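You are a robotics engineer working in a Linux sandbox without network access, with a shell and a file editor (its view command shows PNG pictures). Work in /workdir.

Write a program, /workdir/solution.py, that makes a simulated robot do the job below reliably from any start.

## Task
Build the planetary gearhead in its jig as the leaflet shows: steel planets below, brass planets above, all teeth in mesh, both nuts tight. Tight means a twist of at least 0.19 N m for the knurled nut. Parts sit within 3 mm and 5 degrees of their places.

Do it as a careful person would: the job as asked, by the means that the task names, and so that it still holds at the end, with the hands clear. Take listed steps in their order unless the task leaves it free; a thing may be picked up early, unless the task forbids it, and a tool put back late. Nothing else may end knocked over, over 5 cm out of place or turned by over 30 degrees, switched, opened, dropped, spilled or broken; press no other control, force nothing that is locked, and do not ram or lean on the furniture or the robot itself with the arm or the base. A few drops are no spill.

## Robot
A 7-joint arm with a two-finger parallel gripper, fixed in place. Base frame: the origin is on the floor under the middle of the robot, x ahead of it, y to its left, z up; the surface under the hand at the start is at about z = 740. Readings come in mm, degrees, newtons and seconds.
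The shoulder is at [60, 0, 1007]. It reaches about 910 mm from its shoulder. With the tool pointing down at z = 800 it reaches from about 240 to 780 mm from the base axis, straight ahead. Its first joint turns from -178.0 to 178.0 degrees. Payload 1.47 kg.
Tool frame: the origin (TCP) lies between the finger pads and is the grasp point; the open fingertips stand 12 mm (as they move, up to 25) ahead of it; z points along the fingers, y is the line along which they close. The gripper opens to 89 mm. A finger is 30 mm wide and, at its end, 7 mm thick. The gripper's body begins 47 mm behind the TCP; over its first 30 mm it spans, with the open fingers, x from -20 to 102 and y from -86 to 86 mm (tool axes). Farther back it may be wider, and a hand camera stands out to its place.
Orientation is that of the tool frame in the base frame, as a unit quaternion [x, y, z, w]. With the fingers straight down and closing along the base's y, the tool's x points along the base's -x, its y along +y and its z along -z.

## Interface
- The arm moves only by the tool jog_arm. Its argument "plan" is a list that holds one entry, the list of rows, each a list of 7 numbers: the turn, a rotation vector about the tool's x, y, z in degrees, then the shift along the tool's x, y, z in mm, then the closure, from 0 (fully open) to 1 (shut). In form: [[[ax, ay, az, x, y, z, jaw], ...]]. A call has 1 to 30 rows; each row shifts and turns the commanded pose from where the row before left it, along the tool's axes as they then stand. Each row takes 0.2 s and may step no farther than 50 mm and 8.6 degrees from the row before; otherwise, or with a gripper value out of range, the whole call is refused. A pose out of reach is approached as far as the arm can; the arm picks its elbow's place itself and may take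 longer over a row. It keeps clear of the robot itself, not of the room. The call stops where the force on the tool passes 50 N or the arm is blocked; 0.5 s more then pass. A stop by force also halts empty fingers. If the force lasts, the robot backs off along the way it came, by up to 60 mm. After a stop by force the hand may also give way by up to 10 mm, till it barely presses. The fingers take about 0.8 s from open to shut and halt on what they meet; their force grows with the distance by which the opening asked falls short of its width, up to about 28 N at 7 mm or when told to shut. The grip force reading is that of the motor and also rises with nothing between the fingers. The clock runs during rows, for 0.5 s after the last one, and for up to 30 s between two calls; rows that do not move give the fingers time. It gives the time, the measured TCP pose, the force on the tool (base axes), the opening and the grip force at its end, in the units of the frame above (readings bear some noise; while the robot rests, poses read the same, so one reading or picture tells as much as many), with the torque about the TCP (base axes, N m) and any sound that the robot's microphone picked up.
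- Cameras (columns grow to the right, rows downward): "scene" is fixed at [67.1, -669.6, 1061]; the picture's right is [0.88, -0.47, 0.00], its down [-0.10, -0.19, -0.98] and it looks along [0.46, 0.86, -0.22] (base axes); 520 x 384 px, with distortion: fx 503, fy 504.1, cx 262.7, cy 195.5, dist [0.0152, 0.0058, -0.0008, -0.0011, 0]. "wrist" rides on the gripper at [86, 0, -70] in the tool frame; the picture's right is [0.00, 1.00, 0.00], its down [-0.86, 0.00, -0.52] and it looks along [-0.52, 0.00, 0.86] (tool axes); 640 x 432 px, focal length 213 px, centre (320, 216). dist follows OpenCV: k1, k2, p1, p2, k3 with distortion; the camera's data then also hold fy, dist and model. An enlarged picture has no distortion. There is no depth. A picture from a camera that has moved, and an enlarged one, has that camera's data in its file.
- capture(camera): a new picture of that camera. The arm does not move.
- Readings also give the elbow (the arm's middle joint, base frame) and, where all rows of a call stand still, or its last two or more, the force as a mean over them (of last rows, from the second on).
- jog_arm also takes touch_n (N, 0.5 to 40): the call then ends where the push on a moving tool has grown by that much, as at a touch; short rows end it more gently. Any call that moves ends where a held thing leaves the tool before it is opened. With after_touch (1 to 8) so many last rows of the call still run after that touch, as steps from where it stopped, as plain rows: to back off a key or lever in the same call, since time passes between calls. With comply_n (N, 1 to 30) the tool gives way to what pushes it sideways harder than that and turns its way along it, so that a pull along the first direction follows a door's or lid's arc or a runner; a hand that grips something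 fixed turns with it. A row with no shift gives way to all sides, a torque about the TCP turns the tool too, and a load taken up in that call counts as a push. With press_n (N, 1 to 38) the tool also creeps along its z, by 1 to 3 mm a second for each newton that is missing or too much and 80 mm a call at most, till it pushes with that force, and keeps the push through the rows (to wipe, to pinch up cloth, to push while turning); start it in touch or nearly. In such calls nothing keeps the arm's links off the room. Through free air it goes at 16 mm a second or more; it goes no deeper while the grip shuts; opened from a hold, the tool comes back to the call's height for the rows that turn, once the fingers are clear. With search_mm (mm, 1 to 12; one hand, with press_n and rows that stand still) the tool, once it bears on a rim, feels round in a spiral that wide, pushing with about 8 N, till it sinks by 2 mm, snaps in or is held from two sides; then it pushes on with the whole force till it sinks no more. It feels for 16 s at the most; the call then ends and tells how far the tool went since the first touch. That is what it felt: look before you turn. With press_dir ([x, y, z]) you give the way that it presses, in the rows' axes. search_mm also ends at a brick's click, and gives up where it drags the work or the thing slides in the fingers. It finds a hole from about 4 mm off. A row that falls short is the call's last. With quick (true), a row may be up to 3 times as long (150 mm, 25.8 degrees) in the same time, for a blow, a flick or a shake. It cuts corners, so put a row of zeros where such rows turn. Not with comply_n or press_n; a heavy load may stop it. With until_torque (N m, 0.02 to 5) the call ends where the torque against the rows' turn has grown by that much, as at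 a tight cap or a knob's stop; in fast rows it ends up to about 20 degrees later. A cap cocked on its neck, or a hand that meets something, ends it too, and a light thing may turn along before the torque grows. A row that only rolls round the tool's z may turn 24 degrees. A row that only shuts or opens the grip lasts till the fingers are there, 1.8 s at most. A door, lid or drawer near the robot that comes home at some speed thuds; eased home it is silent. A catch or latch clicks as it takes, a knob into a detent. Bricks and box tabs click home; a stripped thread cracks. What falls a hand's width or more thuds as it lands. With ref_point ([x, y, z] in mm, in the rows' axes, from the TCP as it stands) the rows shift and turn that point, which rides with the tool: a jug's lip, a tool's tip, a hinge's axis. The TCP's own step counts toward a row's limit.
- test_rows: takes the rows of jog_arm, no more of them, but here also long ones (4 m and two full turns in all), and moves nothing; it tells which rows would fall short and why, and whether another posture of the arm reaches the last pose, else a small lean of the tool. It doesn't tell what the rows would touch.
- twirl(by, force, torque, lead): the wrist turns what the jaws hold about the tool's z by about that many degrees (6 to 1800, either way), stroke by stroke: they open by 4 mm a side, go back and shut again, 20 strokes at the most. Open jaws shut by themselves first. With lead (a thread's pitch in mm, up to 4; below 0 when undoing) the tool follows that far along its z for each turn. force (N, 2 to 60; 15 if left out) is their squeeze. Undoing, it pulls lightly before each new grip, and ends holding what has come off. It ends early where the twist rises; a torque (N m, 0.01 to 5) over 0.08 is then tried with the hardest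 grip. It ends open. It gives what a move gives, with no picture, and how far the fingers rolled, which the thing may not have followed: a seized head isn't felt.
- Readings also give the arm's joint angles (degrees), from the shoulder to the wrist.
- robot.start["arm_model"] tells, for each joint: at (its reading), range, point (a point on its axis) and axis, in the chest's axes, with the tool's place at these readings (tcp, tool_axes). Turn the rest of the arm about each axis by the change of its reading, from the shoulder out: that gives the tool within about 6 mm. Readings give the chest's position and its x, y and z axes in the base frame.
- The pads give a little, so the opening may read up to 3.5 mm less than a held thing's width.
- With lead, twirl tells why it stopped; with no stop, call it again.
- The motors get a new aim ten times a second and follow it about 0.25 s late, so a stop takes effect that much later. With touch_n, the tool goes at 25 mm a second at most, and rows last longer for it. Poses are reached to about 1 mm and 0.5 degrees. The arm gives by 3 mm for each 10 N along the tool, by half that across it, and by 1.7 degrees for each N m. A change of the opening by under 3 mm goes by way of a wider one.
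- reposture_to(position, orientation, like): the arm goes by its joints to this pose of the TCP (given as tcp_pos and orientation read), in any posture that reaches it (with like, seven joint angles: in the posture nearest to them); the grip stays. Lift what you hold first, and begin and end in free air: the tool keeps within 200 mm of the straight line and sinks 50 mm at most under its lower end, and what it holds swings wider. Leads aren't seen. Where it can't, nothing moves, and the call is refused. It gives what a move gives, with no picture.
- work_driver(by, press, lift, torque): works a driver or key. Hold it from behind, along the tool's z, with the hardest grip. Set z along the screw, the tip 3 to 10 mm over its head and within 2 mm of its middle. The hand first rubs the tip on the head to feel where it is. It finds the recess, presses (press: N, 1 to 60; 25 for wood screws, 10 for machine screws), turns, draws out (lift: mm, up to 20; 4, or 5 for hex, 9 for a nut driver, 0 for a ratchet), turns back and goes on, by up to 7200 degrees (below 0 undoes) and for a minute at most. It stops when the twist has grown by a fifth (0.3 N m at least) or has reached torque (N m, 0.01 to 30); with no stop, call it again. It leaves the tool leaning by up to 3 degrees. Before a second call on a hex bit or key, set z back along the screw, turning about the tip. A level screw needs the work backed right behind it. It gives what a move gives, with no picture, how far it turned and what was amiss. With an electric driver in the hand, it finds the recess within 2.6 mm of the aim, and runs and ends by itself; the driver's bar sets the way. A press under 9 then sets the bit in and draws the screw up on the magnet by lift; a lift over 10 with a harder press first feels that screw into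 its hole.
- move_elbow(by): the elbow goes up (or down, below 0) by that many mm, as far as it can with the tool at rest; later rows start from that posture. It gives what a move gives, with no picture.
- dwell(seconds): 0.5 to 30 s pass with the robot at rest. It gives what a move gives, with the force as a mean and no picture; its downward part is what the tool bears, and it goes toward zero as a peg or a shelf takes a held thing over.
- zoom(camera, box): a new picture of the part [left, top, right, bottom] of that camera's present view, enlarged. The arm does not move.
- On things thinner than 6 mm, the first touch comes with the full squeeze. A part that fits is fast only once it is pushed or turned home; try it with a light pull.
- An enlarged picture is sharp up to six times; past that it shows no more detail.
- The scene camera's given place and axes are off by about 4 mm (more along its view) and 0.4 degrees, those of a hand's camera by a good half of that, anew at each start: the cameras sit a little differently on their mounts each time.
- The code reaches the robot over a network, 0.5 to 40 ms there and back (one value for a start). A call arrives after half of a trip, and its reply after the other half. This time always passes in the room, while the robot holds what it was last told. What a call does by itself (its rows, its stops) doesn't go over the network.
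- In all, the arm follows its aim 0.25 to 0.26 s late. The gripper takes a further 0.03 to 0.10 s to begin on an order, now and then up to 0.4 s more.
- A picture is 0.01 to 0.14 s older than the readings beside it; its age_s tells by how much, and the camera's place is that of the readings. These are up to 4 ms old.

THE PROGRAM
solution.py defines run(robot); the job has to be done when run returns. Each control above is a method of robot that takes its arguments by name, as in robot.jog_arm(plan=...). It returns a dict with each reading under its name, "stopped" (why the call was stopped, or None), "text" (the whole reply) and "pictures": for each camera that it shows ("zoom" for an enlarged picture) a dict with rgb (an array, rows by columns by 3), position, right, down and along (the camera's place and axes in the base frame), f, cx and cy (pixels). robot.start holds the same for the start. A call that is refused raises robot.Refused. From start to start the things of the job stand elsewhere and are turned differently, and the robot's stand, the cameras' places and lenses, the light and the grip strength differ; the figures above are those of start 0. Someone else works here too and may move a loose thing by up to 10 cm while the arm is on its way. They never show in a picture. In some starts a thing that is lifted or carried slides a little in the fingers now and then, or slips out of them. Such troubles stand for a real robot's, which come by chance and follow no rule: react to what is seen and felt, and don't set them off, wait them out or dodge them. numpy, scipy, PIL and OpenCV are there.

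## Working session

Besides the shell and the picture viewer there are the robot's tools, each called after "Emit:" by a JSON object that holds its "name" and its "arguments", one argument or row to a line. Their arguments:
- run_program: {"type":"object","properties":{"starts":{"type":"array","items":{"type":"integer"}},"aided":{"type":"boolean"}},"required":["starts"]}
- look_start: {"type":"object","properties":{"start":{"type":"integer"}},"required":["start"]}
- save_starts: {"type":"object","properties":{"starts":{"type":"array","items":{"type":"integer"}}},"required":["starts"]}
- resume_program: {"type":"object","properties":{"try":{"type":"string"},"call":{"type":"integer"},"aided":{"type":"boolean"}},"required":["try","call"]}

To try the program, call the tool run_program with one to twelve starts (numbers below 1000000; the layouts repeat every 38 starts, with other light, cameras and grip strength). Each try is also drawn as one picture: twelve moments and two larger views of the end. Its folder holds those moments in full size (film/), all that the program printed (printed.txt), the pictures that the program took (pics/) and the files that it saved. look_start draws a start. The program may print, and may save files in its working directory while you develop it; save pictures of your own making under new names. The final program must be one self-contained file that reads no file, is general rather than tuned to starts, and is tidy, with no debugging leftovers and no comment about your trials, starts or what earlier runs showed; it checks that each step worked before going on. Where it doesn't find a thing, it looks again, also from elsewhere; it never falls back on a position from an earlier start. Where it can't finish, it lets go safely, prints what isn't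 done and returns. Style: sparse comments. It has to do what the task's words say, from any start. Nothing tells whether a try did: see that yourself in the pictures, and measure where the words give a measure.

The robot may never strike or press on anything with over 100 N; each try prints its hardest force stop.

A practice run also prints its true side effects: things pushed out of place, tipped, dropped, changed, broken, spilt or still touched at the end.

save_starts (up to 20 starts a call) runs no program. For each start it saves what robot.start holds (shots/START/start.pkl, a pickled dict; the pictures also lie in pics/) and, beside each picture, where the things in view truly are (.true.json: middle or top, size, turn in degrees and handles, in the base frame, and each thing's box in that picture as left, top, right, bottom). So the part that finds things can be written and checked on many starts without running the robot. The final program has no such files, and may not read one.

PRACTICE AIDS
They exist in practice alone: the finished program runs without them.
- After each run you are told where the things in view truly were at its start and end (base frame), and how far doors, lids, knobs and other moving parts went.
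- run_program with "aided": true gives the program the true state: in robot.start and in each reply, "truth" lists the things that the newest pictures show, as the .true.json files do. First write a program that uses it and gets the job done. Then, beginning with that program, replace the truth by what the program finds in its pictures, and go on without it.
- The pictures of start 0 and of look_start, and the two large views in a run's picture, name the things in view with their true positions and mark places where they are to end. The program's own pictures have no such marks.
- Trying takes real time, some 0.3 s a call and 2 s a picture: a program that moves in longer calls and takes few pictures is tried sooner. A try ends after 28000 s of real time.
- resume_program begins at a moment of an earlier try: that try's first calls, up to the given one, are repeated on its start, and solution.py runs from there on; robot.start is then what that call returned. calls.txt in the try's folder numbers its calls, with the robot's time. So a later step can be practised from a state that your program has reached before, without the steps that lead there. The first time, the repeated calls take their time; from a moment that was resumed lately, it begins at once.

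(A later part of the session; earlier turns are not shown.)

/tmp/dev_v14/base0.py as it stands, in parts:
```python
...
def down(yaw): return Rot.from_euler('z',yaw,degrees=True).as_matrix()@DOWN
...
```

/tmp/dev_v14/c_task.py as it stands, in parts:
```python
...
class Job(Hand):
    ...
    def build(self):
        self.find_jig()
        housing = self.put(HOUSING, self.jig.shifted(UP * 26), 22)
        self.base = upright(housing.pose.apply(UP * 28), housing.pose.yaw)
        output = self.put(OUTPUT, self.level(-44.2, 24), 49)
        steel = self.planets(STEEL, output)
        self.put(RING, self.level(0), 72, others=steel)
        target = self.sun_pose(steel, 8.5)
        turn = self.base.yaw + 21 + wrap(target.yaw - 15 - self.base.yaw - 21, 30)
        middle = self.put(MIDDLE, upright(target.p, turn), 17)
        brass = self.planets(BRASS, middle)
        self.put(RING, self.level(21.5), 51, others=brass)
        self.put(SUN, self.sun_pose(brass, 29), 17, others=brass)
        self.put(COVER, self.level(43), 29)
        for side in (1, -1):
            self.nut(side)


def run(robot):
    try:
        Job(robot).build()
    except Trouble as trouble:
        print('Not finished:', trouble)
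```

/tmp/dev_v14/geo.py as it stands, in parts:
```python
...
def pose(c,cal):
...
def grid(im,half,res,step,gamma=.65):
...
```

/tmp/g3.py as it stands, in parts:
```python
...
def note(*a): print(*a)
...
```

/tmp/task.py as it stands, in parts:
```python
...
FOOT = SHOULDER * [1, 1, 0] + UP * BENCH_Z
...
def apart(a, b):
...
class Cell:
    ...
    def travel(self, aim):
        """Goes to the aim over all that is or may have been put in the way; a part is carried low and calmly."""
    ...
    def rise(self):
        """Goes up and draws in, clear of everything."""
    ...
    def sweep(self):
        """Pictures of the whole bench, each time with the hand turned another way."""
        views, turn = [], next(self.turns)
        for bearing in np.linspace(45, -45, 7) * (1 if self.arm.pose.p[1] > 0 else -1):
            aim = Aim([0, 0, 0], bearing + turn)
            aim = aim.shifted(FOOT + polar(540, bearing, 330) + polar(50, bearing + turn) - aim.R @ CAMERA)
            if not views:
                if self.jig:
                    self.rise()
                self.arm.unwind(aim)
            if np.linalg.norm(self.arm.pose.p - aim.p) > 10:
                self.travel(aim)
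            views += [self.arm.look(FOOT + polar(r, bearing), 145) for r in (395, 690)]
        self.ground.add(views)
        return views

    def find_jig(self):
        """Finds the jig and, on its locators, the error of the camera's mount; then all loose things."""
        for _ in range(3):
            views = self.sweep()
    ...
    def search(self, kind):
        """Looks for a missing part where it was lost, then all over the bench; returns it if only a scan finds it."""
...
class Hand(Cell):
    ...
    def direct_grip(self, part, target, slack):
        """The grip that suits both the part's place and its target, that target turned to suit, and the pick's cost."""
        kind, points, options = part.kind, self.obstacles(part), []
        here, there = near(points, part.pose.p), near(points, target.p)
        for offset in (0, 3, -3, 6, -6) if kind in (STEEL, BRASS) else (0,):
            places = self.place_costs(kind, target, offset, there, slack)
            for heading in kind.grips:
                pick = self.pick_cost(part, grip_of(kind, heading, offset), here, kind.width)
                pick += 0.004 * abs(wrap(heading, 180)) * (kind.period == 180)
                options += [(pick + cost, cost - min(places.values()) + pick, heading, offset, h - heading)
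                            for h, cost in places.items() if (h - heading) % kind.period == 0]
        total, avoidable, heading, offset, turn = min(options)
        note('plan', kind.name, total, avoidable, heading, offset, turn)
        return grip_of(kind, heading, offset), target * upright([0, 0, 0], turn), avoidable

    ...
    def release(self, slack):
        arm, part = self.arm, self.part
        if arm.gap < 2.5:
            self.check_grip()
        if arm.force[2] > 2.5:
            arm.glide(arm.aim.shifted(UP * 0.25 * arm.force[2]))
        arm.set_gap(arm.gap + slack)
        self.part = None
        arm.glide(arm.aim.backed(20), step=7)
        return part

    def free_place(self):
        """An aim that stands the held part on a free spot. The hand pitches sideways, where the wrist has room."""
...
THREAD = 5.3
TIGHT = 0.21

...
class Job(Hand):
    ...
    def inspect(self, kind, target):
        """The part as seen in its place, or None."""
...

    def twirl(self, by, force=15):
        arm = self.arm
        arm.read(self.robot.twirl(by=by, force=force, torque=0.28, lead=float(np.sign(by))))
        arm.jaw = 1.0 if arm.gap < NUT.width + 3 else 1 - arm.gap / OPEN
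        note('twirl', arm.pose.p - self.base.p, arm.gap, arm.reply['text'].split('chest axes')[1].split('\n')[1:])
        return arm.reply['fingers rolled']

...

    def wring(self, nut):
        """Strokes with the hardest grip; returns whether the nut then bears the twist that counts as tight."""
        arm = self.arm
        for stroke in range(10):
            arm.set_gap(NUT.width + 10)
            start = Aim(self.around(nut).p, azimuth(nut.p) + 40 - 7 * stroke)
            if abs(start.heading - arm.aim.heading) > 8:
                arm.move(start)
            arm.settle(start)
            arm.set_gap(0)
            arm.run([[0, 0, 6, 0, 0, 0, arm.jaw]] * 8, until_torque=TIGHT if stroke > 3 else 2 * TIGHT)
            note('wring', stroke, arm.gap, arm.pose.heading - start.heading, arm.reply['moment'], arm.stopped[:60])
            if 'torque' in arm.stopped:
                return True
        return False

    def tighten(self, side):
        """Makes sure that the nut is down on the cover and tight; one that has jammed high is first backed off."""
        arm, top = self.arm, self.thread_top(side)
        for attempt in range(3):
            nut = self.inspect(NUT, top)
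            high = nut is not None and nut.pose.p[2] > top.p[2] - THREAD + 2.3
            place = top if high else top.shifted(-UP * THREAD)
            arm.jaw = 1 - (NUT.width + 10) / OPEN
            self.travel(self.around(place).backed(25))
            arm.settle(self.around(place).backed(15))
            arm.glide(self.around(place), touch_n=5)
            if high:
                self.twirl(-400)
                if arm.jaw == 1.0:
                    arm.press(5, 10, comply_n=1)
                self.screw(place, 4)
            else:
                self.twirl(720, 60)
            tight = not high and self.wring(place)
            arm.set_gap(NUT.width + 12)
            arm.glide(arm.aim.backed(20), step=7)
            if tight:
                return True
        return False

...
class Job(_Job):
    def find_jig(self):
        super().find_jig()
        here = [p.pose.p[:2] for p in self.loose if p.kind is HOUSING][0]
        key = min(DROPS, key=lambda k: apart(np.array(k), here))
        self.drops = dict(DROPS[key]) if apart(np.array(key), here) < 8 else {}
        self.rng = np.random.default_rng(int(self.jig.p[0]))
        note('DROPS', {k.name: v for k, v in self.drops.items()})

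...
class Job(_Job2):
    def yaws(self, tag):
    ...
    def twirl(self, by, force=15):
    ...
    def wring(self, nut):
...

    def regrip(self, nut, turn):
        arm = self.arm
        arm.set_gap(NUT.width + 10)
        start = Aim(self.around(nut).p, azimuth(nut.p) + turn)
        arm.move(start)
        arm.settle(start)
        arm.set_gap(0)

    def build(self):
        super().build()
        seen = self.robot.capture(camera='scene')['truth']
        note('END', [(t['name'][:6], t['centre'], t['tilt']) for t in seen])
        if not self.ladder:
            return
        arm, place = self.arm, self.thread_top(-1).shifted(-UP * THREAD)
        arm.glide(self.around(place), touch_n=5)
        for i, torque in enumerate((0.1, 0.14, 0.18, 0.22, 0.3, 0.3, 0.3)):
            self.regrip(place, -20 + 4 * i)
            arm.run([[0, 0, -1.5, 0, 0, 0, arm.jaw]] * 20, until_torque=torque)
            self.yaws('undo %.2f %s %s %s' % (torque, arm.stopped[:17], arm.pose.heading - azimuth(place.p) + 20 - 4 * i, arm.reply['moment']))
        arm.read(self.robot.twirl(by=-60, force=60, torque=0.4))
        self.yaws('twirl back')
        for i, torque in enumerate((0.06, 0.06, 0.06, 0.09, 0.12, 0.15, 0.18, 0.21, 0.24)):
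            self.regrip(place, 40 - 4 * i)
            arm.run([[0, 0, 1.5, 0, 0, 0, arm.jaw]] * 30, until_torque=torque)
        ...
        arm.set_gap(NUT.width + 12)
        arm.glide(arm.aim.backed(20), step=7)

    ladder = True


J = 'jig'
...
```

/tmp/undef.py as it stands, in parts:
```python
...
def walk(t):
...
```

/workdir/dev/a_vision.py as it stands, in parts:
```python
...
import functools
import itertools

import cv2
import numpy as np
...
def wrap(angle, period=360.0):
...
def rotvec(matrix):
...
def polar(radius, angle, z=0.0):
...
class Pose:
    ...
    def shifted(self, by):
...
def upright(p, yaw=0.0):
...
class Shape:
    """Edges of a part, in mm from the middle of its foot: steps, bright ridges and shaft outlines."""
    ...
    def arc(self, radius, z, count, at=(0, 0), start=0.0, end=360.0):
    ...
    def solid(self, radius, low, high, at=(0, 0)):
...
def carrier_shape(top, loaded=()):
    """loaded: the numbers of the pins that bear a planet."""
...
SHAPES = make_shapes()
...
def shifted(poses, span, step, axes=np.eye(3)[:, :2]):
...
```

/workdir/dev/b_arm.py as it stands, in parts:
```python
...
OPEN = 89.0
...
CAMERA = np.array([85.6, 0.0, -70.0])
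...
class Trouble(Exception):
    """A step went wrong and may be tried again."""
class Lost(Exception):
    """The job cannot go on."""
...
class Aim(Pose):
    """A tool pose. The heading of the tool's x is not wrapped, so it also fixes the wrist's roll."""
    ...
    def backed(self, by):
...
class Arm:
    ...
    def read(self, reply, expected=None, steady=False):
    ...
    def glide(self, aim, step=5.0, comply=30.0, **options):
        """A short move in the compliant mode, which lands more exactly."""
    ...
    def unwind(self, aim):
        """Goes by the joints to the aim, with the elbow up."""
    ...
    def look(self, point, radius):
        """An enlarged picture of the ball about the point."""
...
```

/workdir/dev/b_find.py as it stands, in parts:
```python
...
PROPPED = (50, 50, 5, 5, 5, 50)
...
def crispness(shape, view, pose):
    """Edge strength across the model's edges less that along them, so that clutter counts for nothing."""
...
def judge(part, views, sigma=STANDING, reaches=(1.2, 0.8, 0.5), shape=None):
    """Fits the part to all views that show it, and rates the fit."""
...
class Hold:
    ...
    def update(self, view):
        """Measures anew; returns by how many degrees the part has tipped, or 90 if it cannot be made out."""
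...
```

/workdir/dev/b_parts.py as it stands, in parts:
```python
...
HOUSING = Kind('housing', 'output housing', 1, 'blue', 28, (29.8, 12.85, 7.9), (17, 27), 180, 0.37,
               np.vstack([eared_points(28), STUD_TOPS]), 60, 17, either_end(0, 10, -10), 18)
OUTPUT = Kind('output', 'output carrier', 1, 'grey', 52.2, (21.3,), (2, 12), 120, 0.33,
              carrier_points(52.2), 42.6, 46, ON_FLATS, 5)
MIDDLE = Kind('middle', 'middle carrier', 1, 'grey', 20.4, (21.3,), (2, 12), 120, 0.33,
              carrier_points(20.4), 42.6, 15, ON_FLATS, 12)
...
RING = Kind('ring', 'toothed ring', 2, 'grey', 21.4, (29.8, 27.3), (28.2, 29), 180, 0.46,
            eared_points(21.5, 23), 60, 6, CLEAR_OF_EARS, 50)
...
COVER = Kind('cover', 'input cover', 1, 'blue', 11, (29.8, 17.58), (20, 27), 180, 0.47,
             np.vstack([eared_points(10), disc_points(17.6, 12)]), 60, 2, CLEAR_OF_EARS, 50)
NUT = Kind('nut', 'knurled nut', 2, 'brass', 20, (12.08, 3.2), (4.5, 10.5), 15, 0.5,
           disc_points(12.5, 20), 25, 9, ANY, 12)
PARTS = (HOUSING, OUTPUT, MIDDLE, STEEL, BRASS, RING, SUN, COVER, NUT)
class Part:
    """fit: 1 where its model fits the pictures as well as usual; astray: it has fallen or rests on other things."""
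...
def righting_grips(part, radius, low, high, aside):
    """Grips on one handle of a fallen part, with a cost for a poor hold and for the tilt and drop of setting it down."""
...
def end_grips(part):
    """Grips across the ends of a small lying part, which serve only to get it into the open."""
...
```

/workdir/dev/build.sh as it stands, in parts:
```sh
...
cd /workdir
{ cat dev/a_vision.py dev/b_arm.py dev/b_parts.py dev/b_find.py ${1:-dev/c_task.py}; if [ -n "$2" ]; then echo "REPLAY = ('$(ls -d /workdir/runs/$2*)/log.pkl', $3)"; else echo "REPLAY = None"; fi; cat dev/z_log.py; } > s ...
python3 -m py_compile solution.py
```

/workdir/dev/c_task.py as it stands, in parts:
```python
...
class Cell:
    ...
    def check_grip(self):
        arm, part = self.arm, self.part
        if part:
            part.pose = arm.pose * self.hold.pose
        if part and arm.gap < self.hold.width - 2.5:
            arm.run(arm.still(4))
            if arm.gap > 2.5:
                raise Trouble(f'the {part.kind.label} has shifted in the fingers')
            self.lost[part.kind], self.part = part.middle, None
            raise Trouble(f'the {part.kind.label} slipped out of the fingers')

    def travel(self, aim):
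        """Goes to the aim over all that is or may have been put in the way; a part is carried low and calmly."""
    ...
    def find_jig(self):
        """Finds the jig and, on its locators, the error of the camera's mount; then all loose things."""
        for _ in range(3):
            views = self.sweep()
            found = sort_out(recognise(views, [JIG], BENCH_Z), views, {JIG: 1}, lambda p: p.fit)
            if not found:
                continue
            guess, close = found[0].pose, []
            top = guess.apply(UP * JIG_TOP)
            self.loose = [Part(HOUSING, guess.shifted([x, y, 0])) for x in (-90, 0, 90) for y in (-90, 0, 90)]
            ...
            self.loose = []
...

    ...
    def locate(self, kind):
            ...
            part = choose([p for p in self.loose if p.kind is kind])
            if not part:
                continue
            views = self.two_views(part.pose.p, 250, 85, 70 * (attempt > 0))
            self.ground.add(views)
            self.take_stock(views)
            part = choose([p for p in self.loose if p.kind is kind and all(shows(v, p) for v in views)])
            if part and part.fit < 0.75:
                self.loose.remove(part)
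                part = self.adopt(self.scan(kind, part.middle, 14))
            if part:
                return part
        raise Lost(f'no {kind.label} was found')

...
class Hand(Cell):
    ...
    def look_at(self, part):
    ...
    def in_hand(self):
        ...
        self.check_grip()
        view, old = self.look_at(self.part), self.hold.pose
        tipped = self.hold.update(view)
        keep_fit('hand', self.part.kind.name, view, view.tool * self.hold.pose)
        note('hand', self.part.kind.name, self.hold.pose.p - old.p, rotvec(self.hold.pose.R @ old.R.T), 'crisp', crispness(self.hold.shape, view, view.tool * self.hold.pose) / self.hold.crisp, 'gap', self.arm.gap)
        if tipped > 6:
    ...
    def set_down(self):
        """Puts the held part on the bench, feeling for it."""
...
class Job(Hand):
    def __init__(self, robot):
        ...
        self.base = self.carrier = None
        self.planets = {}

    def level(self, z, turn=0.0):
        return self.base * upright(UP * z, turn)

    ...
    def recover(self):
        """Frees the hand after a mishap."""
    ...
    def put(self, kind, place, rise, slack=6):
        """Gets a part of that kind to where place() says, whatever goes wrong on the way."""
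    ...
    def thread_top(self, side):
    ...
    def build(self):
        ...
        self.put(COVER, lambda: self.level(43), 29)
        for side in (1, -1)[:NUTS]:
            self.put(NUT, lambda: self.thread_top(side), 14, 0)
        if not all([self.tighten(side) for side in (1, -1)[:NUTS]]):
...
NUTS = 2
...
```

View /tmp/a.png

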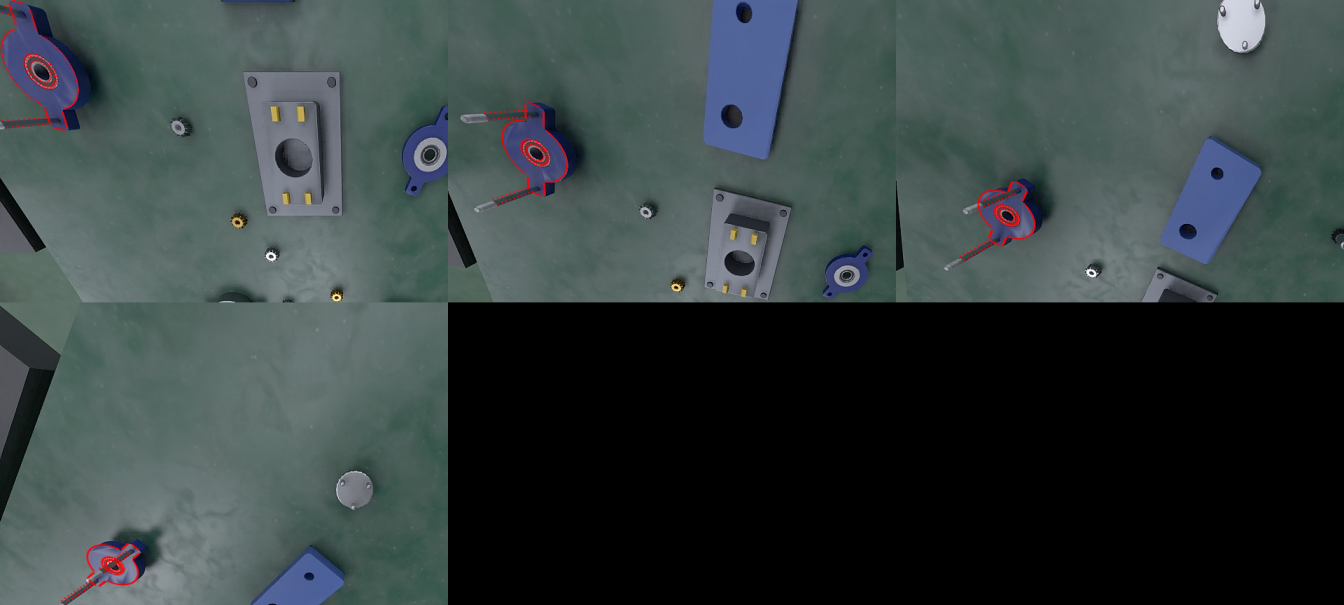

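```bash
cd /workdir; python3 - <<'E'
def sub(f,a,b,n=1):
    s=open(f).read();assert s.count(a)>=1,(f,a);assert n!=1 or s.count(a)==1,(f,a,s.count(a));open(f,'w').write(s.replace(a,b))
C='dev/c_task.py'
sub(C,'''        for bearing in np.linspace(45, -45, 7) * (1 if self.arm.pose.p[1] > 0 else -1):
            aim = Aim([0, 0, 0], bearing + turn)
            aim = aim.shifted(FOOT + polar(540, bearing, 330) + polar(50, bearing + turn) - aim.R @ CAMERA)
            if not views:
                if self.jig:
                    self.rise()
                self.arm.unwind(aim)
            if np.linalg.norm(self.arm.pose.p - aim.p) > 10:
                self.travel(aim)
            views += [self.arm.look(FOOT + polar(r, bearing), 145) for r in (395, 690)]
''','''        if self.jig:
            self.rise()
        for i, bearing in enumerate(np.linspace(45, -45, 7) * (1 if self.arm.pose.p[1] > 0 else -1)):
            for eye, middle in ((470, 395), (560, 690))[::(-1) ** i]:
                aim = Aim([0, 0, 0], bearing + turn)
                aim = aim.shifted(FOOT + polar(eye, bearing, 330) + polar(50, bearing + turn) - aim.R @ CAMERA)
                if not views:
                    self.arm.unwind(aim)
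                if np.linalg.norm(self.arm.pose.p - aim.p) > 10:
                    self.travel(aim)
                views.append(self.arm.look(FOOT + polar(middle, bearing), 145))
''')
s=open(C).read();a=s.index('    def wring(self, nut):');b=s.index('    def tighten(self, side):')
s=s[:a]+'''    def wring(self):
        """Turns the nut on with the hardest grip; returns whether it then bears the twist that counts as tight."""
        self.twirl(600, 60, 2 * TIGHT)
        self.twirl(900, 60, 1.2 * TIGHT)
        slip = re.search(r'about ([\\d.]+) N m', self.arm.stopped)
        return float(slip[1]) > TIGHT if slip else 'asked for' in self.arm.stopped

'''+s[b:]
open(C,'w').write(s)
sub(C,"TIGHT = 0.21","TIGHT = 0.19")
sub(C,"def twirl(self, by, force=15):","def twirl(self, by, force=15, torque=1.5 * TIGHT):")
sub(C,"force=force, torque=0.28,","force=force, torque=torque,")
sub(C,'''            else:
                self.twirl(720, 60)
            tight = not high and self.wring(place)
''','''            tight = not high and self.wring()
''')
sub('dev/a_vision.py',"import itertools\n","import itertools\nimport re\n")
T='dev/t7.py'
sub(T,'''    def twirl(self, by, force=15):
        out = super().twirl(by, force)
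        self.yaws('twirl %d' % force)''','''    def twirl(self, *a):
        out = super().twirl(*a)
        self.yaws('twirl %s' % (a,))''')
sub(T,'''    def wring(self, nut):
        out = super().wring(nut)
''','''    def wring(self):
        out = super().wring()
''')
s=open(T).read();a=s.index("        for i, torque in enumerate((0.1, 0.14");b=s.index("        for i, torque in enumerate((0.06")
s=s[:a]+'''        self.regrip(place, 0)
        start = self.nut_yaw(place)
        for i in range(12):
            arm.read(self.robot.twirl(by=-40, force=60, torque=0.6))
            arm.jaw = 1.0 if arm.gap < NUT.width + 3 else 1 - arm.gap / OPEN
            self.yaws('twirl back')
            if abs(wrap(self.nut_yaw(place) - start)) > 60:
                break
'''+s[b:]
s=s.replace('''    def regrip(self''','''    def nut_yaw(self, place):
        seen = [t for t in self.robot.capture(camera='scene')['truth'] if 'nut' in t['name']]
        return min(seen, key=lambda t: apart(np.array(t['centre']), place.p))['yaw']

    def regrip(self''')
s=s.replace("note('END', [(t['name'][:6], t['centre'], t['tilt']) for t in seen])","note('END', [(t['name'][:3], t['centre'][2]) for t in seen])")
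s=s.replace('''        if not self.ladder:
            return
''','').replace('''
    ladder = True
''','')
s=s.replace('''        arm.glide(arm.aim.backed(20), step=7)
''','''        arm.glide(arm.aim.backed(20), step=7)
        print('\\n' * 2000)
''')
open(T,'w').write(s)
sub('dev/t6.py','''        here = [p.pose.p[:2] for p in self.loose if p.kind is HOUSING][0]
''','''        here = ([p.pose.p[:2] for p in self.loose if p.kind is HOUSING] + [np.zeros(2)])[0]
''')
E
cat > /tmp/d.py <<'E'
J = 'jig'
DROPS = {(316, 72): {}, (646, 222): {COVER: [55], MIDDLE: [50]}, (732, 298): {HOUSING: [50]}, (417, 40): {RING: [J, 0, J], OUTPUT: [45]}}
E
cat dev/c_task.py dev/t6.py dev/t7.py /tmp/d.py > /tmp/task.py; dev/build.sh /tmp/task.py; python3 dev/undef.py
```

```text
(no output)
```

```bash
cd /workdir; cat > dev/final.py <<'E'
"""Builds the clean solution: drops logging statements (and blocks that hold nothing else)."""
import ast,sys
src=''.join(open('/workdir/dev/%s.py'%f).read().rstrip('\n')+'\n\n\n' for f in ('a_vision','b_arm','b_parts','b_find','c_task')).rstrip('\n')+'\n'
def is_log(n):
    if isinstance(n,ast.Expr) and isinstance(n.value,ast.Call):
        return ast.unparse(n.value.func) in ('note','keep_fit','self.robot.capture')
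    if isinstance(n,(ast.For,ast.If)) and not n.orelse: return all(map(is_log,n.body))
    return False
drop=set()
for n in ast.walk(ast.parse(src)):
    if isinstance(n,ast.stmt) and is_log(n): drop|=set(range(n.lineno,n.end_lineno+1))
out=''.join(l for i,l in enumerate(src.splitlines(True),1) if i not in drop)
ast.parse(out)
open(sys.argv[1],'w').write(out)
for i,l in enumerate(out.splitlines(),1):
    if len(l)>120: print(i,len(l),l)
print(len(out.splitlines()),'lines')
E
python3 dev/final.py /tmp/final.py; grep -n "note\|keep_fit\|NUTS\|traceback\|capture" /tmp/final.py; python3 -m pyflakes /tmp/final.py 2>&1 | head
```

```text
python3.13: No module named pyflakesTraceback (most recent call last):
  File "/workdir/dev/final.py", line 13, in <module>
    ast.parse(out)
    ~~~~~~~~~^^^^^
    return compile(source, filename, mode, flags,
                   _feature_version=feature_version, optimize=optimize)
  File "<unknown>", line 1869
    if self.part:
IndentationError: expected an indented block after 'except' statement on line 1868
grep: /tmp/final.py: No such file or directory
```

```bash
cd /workdir; python3 - <<'E'
def sub(f,a,b,n=1):
    s=open(f).read();assert s.count(a)>=1,(f,a);assert n!=1 or s.count(a)==1,(f,a,s.count(a));open(f,'w').write(s.replace(a,b))
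C='dev/c_task.py'
sub(C,'''        for _ in range(3):
            try:
                return self.set_down() if self.part else None
            except Trouble as trouble:
                note('TROUBLE', trouble)
        if self.part:
''','''        for _ in range(3):
            try:
                return self.set_down() if self.part else None
            except self.mishaps as trouble:
                print(f'While setting a part down: {trouble}.')
        if self.part:
''')
sub(C,'''        self.planets = {}

    def level''','''        self.planets = {}
        self.mishaps = (Trouble, ValueError, IndexError, cv2.error, robot.Refused)

    def level''')
sub(C,'''                if part:
                    self.lost.pop(kind, None)
                    self.built.append(part)
                    return part
                note('TROUBLE not seen in place')
            except (Trouble, ValueError) as trouble:
                note('TROUBLE', repr(trouble), __import__('traceback').format_exc() if isinstance(trouble, ValueError) else '')
                self.robot.capture(camera='scene')
                self.recover()
''','''                if not part:
                    raise Trouble(f'the {kind.label} was not seen in its place')
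                self.lost.pop(kind, None)
                self.built.append(part)
                print(f'In place: {kind.label}.')
                return part
            except self.mishaps as trouble:
                note('TROUBLE', repr(trouble), '' if isinstance(trouble, Trouble) else __import__('traceback').format_exc())
                self.robot.capture(camera='scene')
                print(f'Mishap: {trouble}.')
                self.recover()
''')
s=open(C).read();a=s.index("        for side in (1, -1)[:NUTS]:\n            self.put(NUT")
s=s[:a]+'''        for side in (1, -1):
            self.put(NUT, lambda: self.thread_top(side), 14, 0)
        if not all([self.tighten(side) for side in (1, -1)]):
            raise Lost('a nut did not bear the twist asked for')
        print('Both nuts are tight.')


def run(robot):
    job = Job(robot)
    try:
        job.build()
    except (Lost, *job.mishaps) as trouble:
        note(__import__('traceback').format_exc())
        left = [k.label for k in PARTS if sum(p.kind is k for p in job.built) < k.count]
        print(f'Not finished: {trouble}. Not built in: {", ".join(left) or "nothing"}. The nuts may not be tight.')
    for step in (job.recover, job.rise):
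        try:
            step()
        except job.mishaps as trouble:
            print(f'While clearing the hand: {trouble}.')
'''
open(C,'w').write(s)
E
python3 dev/final.py /tmp/final.py; grep -n "note\|keep_fit\|NUTS\|traceback\|capture" /tmp/final.py
```

```text
199 138     return {'jig': jig, 'stand': stand, 'housing': housing, 'output': carrier_shape(52.2), 'middle': carrier_shape(20.4), 'steel': planet,
464 123     return float((tool.p[2] + np.minimum(x * boxes[:, 0], x * boxes[:, 1]) - abs(y) * boxes[:, 3] + z * boxes[:, 4]).min())
838 121     """Grips on one handle of a fallen part, with a cost for a poor hold and for the tilt and drop of setting it down."""
872 124     return [option for handle in part.kind.body.handles for option in righting_grips(part, *handle)] + list(end_grips(part))
1068 127         grid = np.array([[*(self.spot[:2] + (x, y)), self.bench] for x in steps for y in steps if np.hypot(x, y) < 1.1 * span])
1123 127         part = Part(kind, pose, sum(crispness(body.shape, v, pose) for v in clear) / max(len(clear), 1.3) / kind.any_way, True)
1125 134             erect = judge(Part(kind, upright(part.middle - body.middle, pose.yaw), astray=True), clear, PROPPED, (2.0, 1.2, 0.8, 0.5))
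1168 121         """Spots where something of about the kind's size that is none of the things hides the bench, likeliest first."""
1450 123         doubtful = [k for k in kinds if sum(p.kind is k and (p.fit > 0.65 or p in unseen) for p in self.loose) < counts[k]]
2019 lines
```

```bash
cd /workdir; python3 - <<'E'
def sub(f,a,b,n=1):
    s=open(f).read();assert s.count(a)>=1,(f,a);assert n!=1 or s.count(a)==1,(f,a,s.count(a));open(f,'w').write(s.replace(a,b))
V='dev/a_vision.py';F='dev/b_find.py';P='dev/b_parts.py';A='dev/b_arm.py';C='dev/c_task.py'
sub(V,'''    return {'jig': jig, 'stand': stand, 'housing': housing, 'output': carrier_shape(52.2), 'middle': carrier_shape(20.4), 'steel': planet,
            'brass': planet, 'ring': ring, 'sun': sun, 'shaft': shaft,
            'gear': Shape().arc(7.8, 12, 36).arc(8.2, 5, 36).solid(6.3, 0, 33).solid(8.0, 0, 12), 'cover': cover,
            'nut': Shape().arc(12.05, 20, 60).arc(3.35, 20, 24)}
''','''    gear = Shape().arc(7.8, 12, 36).arc(8.2, 5, 36).solid(6.3, 0, 33).solid(8.0, 0, 12)
    nut = Shape().arc(12.05, 20, 60).arc(3.35, 20, 24)
    return {'jig': jig, 'stand': stand, 'housing': housing, 'output': carrier_shape(52.2),
            'middle': carrier_shape(20.4), 'steel': planet, 'brass': planet, 'ring': ring, 'sun': sun,
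            'shaft': shaft, 'gear': gear, 'cover': cover, 'nut': nut}
''')
sub(A,'''    return float((tool.p[2] + np.minimum(x * boxes[:, 0], x * boxes[:, 1]) - abs(y) * boxes[:, 3] + z * boxes[:, 4]).min())''',
'''    drop = np.minimum(x * boxes[:, 0], x * boxes[:, 1]) - abs(y) * boxes[:, 3] + z * boxes[:, 4]
    return float(tool.p[2] + drop.min())''')
sub(P,'''"""Grips on one handle of a fallen part, with a cost for a poor hold and for the tilt and drop of setting it down."""''','''"""Grips on one handle of a fallen part, with a cost for a poor hold and for a tilted or high set-down."""''')
sub(P,'''    return [option for handle in part.kind.body.handles for option in righting_grips(part, *handle)] + list(end_grips(part))''',
'''    return itertools.chain(*(righting_grips(part, *handle) for handle in part.kind.body.handles), end_grips(part))''')
sub(F,'''        grid = np.array([[*(self.spot[:2] + (x, y)), self.bench] for x in steps for y in steps if np.hypot(x, y) < 1.1 * span])
''','''        grid = np.array([[x, y, self.bench] for x in steps for y in steps if np.hypot(x, y) < 1.1 * span])
        grid[:, :2] += self.spot[:2]
''')
sub(F,'''        part = Part(kind, pose, sum(crispness(body.shape, v, pose) for v in clear) / max(len(clear), 1.3) / kind.any_way, True)
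        if pose.tilt < 20:
            erect = judge(Part(kind, upright(part.middle - body.middle, pose.yaw), astray=True), clear, PROPPED, (2.0, 1.2, 0.8, 0.5))
''','''        crisp = sum(crispness(body.shape, v, pose) for v in clear) / max(len(clear), 1.3)
        part = Part(kind, pose, crisp / kind.any_way, astray=True)
        if pose.tilt < 20:
            erect = Part(kind, upright(part.middle - body.middle, pose.yaw), astray=True)
            erect = judge(erect, clear, PROPPED, (2.0, 1.2, 0.8, 0.5))
''')
sub(F,'''"""Spots where something of about the kind's size that is none of the things hides the bench, likeliest first."""''','''"""Spots where an unknown thing of about the kind's size hides the bench, the likeliest first."""''')
sub(C,'''        doubtful = [k for k in kinds if sum(p.kind is k and (p.fit > 0.65 or p in unseen) for p in self.loose) < counts[k]]
''','''        sure = [p.kind for p in self.loose if p.fit > 0.65 or p in unseen]
        doubtful = [k for k in kinds if sure.count(k) < counts[k]]
''')
sub(C,'''        view, old = self.look_at(self.part), self.hold.pose
        tipped = self.hold.update(view)
''','''        view = self.look_at(self.part)
        note('old', self.hold.pose.p)
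        tipped = self.hold.update(view)
''')
sub(C,"self.hold.pose.p - old.p, rotvec(self.hold.pose.R @ old.R.T), 'crisp'","self.hold.pose.p, tipped, 'crisp'")
E
python3 dev/final.py /tmp/final.py; cat > /tmp/unused.py <<'E'
import ast,re
src=open('/tmp/final.py').read();t=ast.parse(src)
for f in ast.walk(t):
    if isinstance(f,ast.FunctionDef):
        st={n.id for n in ast.walk(f) if isinstance(n,ast.Name) and isinstance(n.ctx,ast.Store)}|{a.arg for a in f.args.args}
        ld={n.id for n in ast.walk(f) if isinstance(n,ast.Name) and isinstance(n.ctx,ast.Load)}
        if st-ld-{'_','self'}: print(f.name,st-ld-{'_','self'})
        if len(re.findall(r'\b%s\b'%f.name,src))<2: print('unused def',f.name)
for n in t.body:
    if isinstance(n,ast.Assign):
        for x in ast.walk(n.targets[0]):
            if isinstance(x,ast.Name) and len(re.findall(r'\b%s\b'%x.id,src))<2: print('unused',x.id)
attrs={n.attr for n in ast.walk(t) if isinstance(n,ast.Attribute) and isinstance(n.ctx,ast.Store)}-{n.attr for n in ast.walk(t) if isinstance(n,ast.Attribute) and isinstance(n.ctx,ast.Load)}
print(attrs)
E
python3 /tmp/unused.py
```

```text
2025 lines
unused def __mul__
direct_grip {'total'}
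tighten {'attempt'}
{'name'}
```

```bash
cd /workdir; python3 - <<'E'
def sub(f,a,b,n=1):
    s=open(f).read();assert s.count(a)>=1,(f,a);assert n!=1 or s.count(a)==1,(f,a,s.count(a));open(f,'w').write(s.replace(a,b))
C='dev/c_task.py'
sub(C,"        total, avoidable, heading, offset, turn = min(options)\n        note('plan', kind.name, total, avoidable,","        _, avoidable, heading, offset, turn = min(options)\n        note('plan', kind.name, _, avoidable,")
sub(C,"        for attempt in range(3):\n            nut = self.inspect(NUT, top)","        for _ in range(3):\n            nut = self.inspect(NUT, top)")
sub('dev/final.py',"ast.parse(out)\n","out=out.replace('self.name, self.shape, self.body = name, SHAPES','self.shape, self.body = SHAPES')\nast.parse(out)\n")
E
python3 dev/final.py /tmp/final.py; python3 /tmp/unused.py; cat dev/c_task.py dev/t6.py dev/t7.py /tmp/d.py > /tmp/task.py; dev/build.sh /tmp/task.py; python3 dev/undef.py; OMP_NUM_THREADS=1 timeout 300 python3 dev/test_any.py 3 20; OMP_NUM_THREADS=1 timeout 200 python3 /tmp/g2.py
```

```text
2025 lines
unused def __mul__
set()
3 nut tilt 89/88.4 [0.26 0.39 0.01] low 0.5 fit 0.98 other 0.71 8.6s
20 ring tilt 24/23.8 [-0.13 -0.34  0.01] low 0.1 fit 1.25 other 0.41 33.3s
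steel tilt 90 0 at 10 36 8 cost 2.00 head -90 lean 18 mid [12.  0.  0.] pitch 0 left 0 12.5s
nut tilt 90 0 at 0 39 8 cost 1.62 head 90 lean 12 mid [-12.   0.  -3.] pitch 0 left 0 22.9s
nut tilt 180 0 at 30 40 8 cost 3.40 head 75 lean 3 mid [-12.24   0.    -7.49] pitch 62 left 115 51.4s
sun tilt 101 0 at 0 38 8 cost 1.66 head 90 lean 12 mid [-9.  0. -0.] pitch 0 left 0 19.7s
nut tilt 90 0 at 0 19 109 cost 0.70 head -4 lean 31 mid [ 1.99 -0.   -0.96] pitch 62 left 1 4.6s
steel tilt 0 0 at 0 0 62.2 cost 1.45 head 30 lean 3 mid [-12.   0.  -3.] pitch -3 left 0 82.0s
```

Emit:
{"name": "run_program", "arguments": {
  "starts": [18,2,13,3],
  "aided": true
}}

```text
start 18: the program ran to its end; ended at 1681 s after 723 calls; force stops 0; side effects: none; picture: runs/020_start18/film.png
truly, at the start (base frame, mm): output housing middle [316.0, 72.0, 788.0], turned 79.0 degrees; output carrier middle [716.0, 351.0, 772.0], turned 178.0 degrees; middle carrier middle [468.0, 361.0, 756.0], turned -141.0 degrees; sun gear middle [682.0, 241.0, 756.0], turned -139.0 degrees; steel planet gear middle [490.0, -131.0, 746.0], turned 159.0 degrees; steel planet gear middle [500.0, -222.0, 746.0], turned 108.0 degrees; steel planet gear middle [416.0, 26.0, 746.0], turned 87.0 degrees; toothed ring middle [417.0, -230.0, 751.0], turned 179.0 degrees; brass planet gear middle [576.0, -202.0, 746.0], turned -78.0 degrees; brass planet gear middle [472.0, -349.0, 746.0], turned 153.0 degrees; brass planet gear middle [455.0, -82.0, 746.0], turned -4.0 degrees; toothed ring middle [667.0, -253.0, 751.0], turned -162.0 degrees; input cover middle [686.0, -1.0, 746.0], turned -109.0 degrees; knurled nut middle [384.0, -316.0, 750.0], turned 11.0 degrees; knurled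 nut middle [540.0, -306.0, 750.0], turned -26.0 degrees
truly, at the end (base frame, mm): output housing middle [540.0, 0.0, 813.0], turned -91.0 degrees; sun gear middle [540.0, 0.0, 840.0], turned 180.0 degrees; toothed ring middle [540.0, -1.0, 805.0], turned 90.0 degrees; toothed ring middle [540.0, -1.0, 826.0], turned 90.0 degrees; input cover middle [540.0, 0.0, 843.0], turned 89.0 degrees; knurled nut middle [540.0, 40.0, 857.0], turned 31.0 degrees; knurled nut middle [540.0, -40.0, 857.0], turned -46.0 degrees; carrier stand middle [515.0, 195.0, 752.0], turned -90.0 degrees; leaflet middle [898.0, 52.0, 873.0], turned -88.0 degrees
-41.0, 857.0])]
[699] NUTS do 0.15 stopped in row 18 -24.08761502601611 [0.0, -0.03, -0.03] [(41.0, [40.0, 857.0]), (-46.0, [-40.0, 857.0])]
[707] NUTS do 0.18 stopped in row 26 -37.0989865443684 [-0.01, 0.0, -0.06] [(38.0, [40.0, 857.0]), (-46.0, [-40.0, 857.0])]
[713] NUTS do 0.21  -44.67745500666692 [0.0, 0.07, 0.13] [(34.0, [39.0, 857.0]), (-46.0, [-41.0, 857.0])]
[720] NUTS do 0.24  -44.92897723982324 [0.01, 0.01, 0.18] [(31.0, [39.0, 857.0]), (-46.0, [-40.0, 857.0])]




















































































































































































































































































































































































































































































































































































































































































































































































































































































































































































































































































































































































































































































































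




























































































































































































































































































































































































































































































































































































































































































































































real 2885 s, cpu 307

start 2: the program ran to its end; ended at 1375 s after 656 calls; force stops 0; side effects: none; picture: runs/020_start2/film.png
truly, at the start (base frame, mm): output housing middle [646.0, 222.0, 788.0], turned -52.0 degrees; output carrier middle [395.0, 401.0, 772.0], turned 115.0 degrees; middle carrier middle [657.0, 56.0, 756.0], turned 173.0 degrees; sun gear middle [672.0, 342.0, 756.0], turned -128.0 degrees; steel planet gear middle [367.0, 179.0, 746.0], turned 168.0 degrees; steel planet gear middle [408.0, -114.0, 746.0], turned -14.0 degrees; steel planet gear middle [717.0, -40.0, 746.0], turned 10.0 degrees; toothed ring middle [544.0, -184.0, 751.0], turned 8.0 degrees; brass planet gear middle [418.0, 144.0, 746.0], turned -89.0 degrees; brass planet gear middle [599.0, -50.0, 746.0], turned -180.0 degrees; brass planet gear middle [466.0, 90.0, 746.0], turned -30.0 degrees; toothed ring middle [719.0, -238.0, 751.0], turned 5.0 degrees; input cover middle [368.0, 61.0, 746.0], turned -101.0 degrees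; knurled nut middle [524.0, -282.0, 750.0], turned -15.0 degrees; knurled nut middle [492.0, -47.0, 750.0], turned 131.0 degrees; carrier stand middle [515.0, 245.0, 752.0], turned -90.0 degrees
truly, at the end (base frame, mm): output housing middle [540.0, 50.0, 813.0], turned 89.0 degrees; sun gear middle [540.0, 49.0, 840.0], turned -158.0 degrees; toothed ring middle [540.0, 49.0, 805.0], turned -90.0 degrees; toothed ring middle [540.0, 50.0, 826.0], turned -91.0 degrees; input cover middle [540.0, 49.0, 843.0], turned -91.0 degrees; knurled nut middle [540.0, 10.0, 857.0], turned -8.0 degrees; knurled nut middle [540.0, 90.0, 857.0], turned -152.0 degrees; carrier stand middle [515.0, 245.0, 752.0], turned -90.0 degrees; leaflet middle [898.0, 70.0, 873.0], turned -93.0 degrees
topped in row 4: -3.829173403447804 [0.0, 0.02, 0.0] [(12.0, [10.0, 857.0]), (-151.0, [90.0, 857.0])]
[639] NUTS do 0.18 stopped in row 6: -7.338207211341313 [0.01, -0.01, -0.09] [(5.0, [10.0, 857.0]), (-152.0, [90.0, 857.0])]
[647] NUTS do 0.21 stopped in row 17 -23.648902342117296 [0.02, 0.0, -0.02] [(0.0, [10.0, 857.0]), (-152.0, [90.0, 857.0])]
[653] NUTS do 0.24 stopped in row 22 -30.637466852810228 [-0.03, 0.01, -0.05] [(-8.0, [10.0, 857.0]), (-152.0, [90.0, 857.0])]



































































































































































































































































































































































































































































































































































































































































































































































































































































































































































































































































































































































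













































































































































































































































































































































































































































































































































































































































































































































































































































































































real 2199 s, cpu 161

start 13: the program ran to its end; ended at 2020 s after 765 calls; force stops 0; side effects: none; picture: runs/020_start13/film.png
truly, at the start (base frame, mm): output housing middle [732.0, 298.0, 788.0], turned -68.0 degrees; output carrier middle [651.0, 97.0, 772.0], turned -39.0 degrees; middle carrier middle [412.0, 169.0, 756.0], turned -76.0 degrees; sun gear middle [738.0, 108.0, 756.0], turned -63.0 degrees; steel planet gear middle [489.0, -209.0, 746.0], turned -28.0 degrees; steel planet gear middle [473.0, -294.0, 746.0], turned 141.0 degrees; steel planet gear middle [681.0, -226.0, 746.0], turned 107.0 degrees; toothed ring middle [695.0, -105.0, 751.0], turned -58.0 degrees; brass planet gear middle [594.0, 206.0, 746.0], turned 116.0 degrees; brass planet gear middle [524.0, -299.0, 746.0], turned 166.0 degrees; brass planet gear middle [640.0, -332.0,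 746.0], turned 158.0 degrees; toothed ring middle [319.0, 17.0, 751.0], turned -163.0 degrees; input cover middle [453.0, 64.0, 746.0], turned 53.0 degrees; knurled nut middle [578.0, -167.0, 750.0], turned 139.0 degrees; knurled nut middle [546.0, -96.0, 750.0], turned 111.0 degrees
truly, at the end (base frame, mm): output housing middle [540.0, 50.0, 813.0], turned 89.0 degrees; sun gear middle [540.0, 50.0, 840.0], turned -147.0 degrees; toothed ring middle [540.0, 49.0, 805.0], turned -90.0 degrees; toothed ring middle [540.0, 49.0, 826.0], turned 90.0 degrees; input cover middle [540.0, 50.0, 843.0], turned 89.0 degrees; knurled nut middle [540.0, 10.0, 857.0], turned 76.0 degrees; knurled nut middle [540.0, 90.0, 857.0], turned 99.0 degrees; carrier stand middle [515.0, 245.0, 752.0], turned -90.0 degrees; leaflet middle [875.0, 13.0, 873.0], turned -91.0 degrees
741] NUTS do 0.15 stopped in row 6: -5.924817431416177 [0.01, 0.02, -0.17] [(78.0, [10.0, 857.0]), (99.0, [90.0, 857.0])]
[748] NUTS do 0.18 stopped in row 3: -2.265621525439343 [-0.02, 0.01, -0.1] [(78.0, [10.0, 857.0]), (99.0, [90.0, 857.0])]
[756] NUTS do 0.21 stopped in row 3: -1.505987568497531 [-0.04, -0.02, -0.13] [(78.0, [10.0, 857.0]), (99.0, [90.0, 857.0])]
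[762] NUTS do 0.24  -44.601559327443994 [-0.05, -0.04, 0.12] [(76.0, [10.0, 857.0]), (99.0, [90.0, 857.0])]

















































































































































































































































































































































































































































































































































































































































































































































































































































































































































































































































































































































































































































































































































































































































































































































































































































































































































































































































































































































































































































































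real 3527 s, cpu 317

start 3: the program ran to its end; ended at 1958 s after 945 calls; force stops 0; side effects: none; picture: runs/020_start3/film.png
truly, at the start (base frame, mm): output housing middle [417.0, 40.0, 788.0], turned -151.0 degrees; output carrier middle [513.0, 404.0, 772.0], turned -102.0 degrees; middle carrier middle [586.0, 474.0, 756.0], turned -136.0 degrees; sun gear middle [667.0, 382.0, 756.0], turned 58.0 degrees; steel planet gear middle [390.0, -100.0, 746.0], turned 78.0 degrees; steel planet gear middle [534.0, -178.0, 746.0], turned 32.0 degrees; steel planet gear middle [628.0, 227.0, 746.0], turned -31.0 degrees; toothed ring middle [681.0, 73.0, 751.0], turned -94.0 degrees; brass planet gear middle [572.0, 12.0, 746.0], turned 137.0 degrees; brass planet gear middle [354.0, -167.0, 746.0], turned 104.0 degrees; brass planet gear middle [582.0, -26.0, 746.0], turned 89.0 degrees; toothed ring middle [683.0, -256.0, 751.0], turned -1.0 degrees; input cover middle [720.0, 259.0, 746.0], turned -70.0 degrees; knurled nut middle [626.0, -87.0, 750.0], turned -85.0 degrees; knurled nut middle [743.0, -34.0, 750.0], turned 115.0 degrees
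truly, at the end (base frame, mm): output housing middle [540.0, 100.0, 813.0], turned -90.0 degrees; sun gear middle [540.0, 100.0, 840.0], turned 4.0 degrees; toothed ring middle [540.0, 100.0, 805.0], turned -90.0 degrees; toothed ring middle [540.0, 99.0, 826.0], turned -90.0 degrees; input cover middle [540.0, 100.0, 843.0], turned -91.0 degrees; knurled nut middle [540.0, 140.0, 857.0], turned -104.0 degrees; knurled nut middle [540.0, 60.0, 857.0], turned 163.0 degrees; carrier stand middle [522.0, 321.0, 752.0], turned -100.0 degrees; leaflet middle [898.0, 78.0, 873.0], turned -85.0 degrees
n row 7: -7.549964395112287 [0.0, 0.01, 0.03] [(-103.0, [140.0, 857.0]), (179.0, [60.0, 857.0])]
[929] NUTS do 0.18 stopped in row 6: -6.093372304384175 [-0.01, 0.01, -0.14] [(-103.0, [140.0, 857.0]), (173.0, [60.0, 857.0])]
[935] NUTS do 0.21 stopped in row 4: -4.638138676601315 [0.01, 0.0, -0.1] [(-103.0, [140.0, 857.0]), (168.0, [60.0, 857.0])]
[942] NUTS do 0.24 stopped in row 29 -42.40767568095998 [-0.02, 0.01, -0.08] [(-104.0, [140.0, 857.0]), (163.0, [60.0, 857.0])]


































































































































































































































































































































































































































































































































































































































































































































































































































































































































































































































































































































































































































































































































































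














































































































































































































































































































































































































































































































































































































































































































real 3656 s, cpu 850
```

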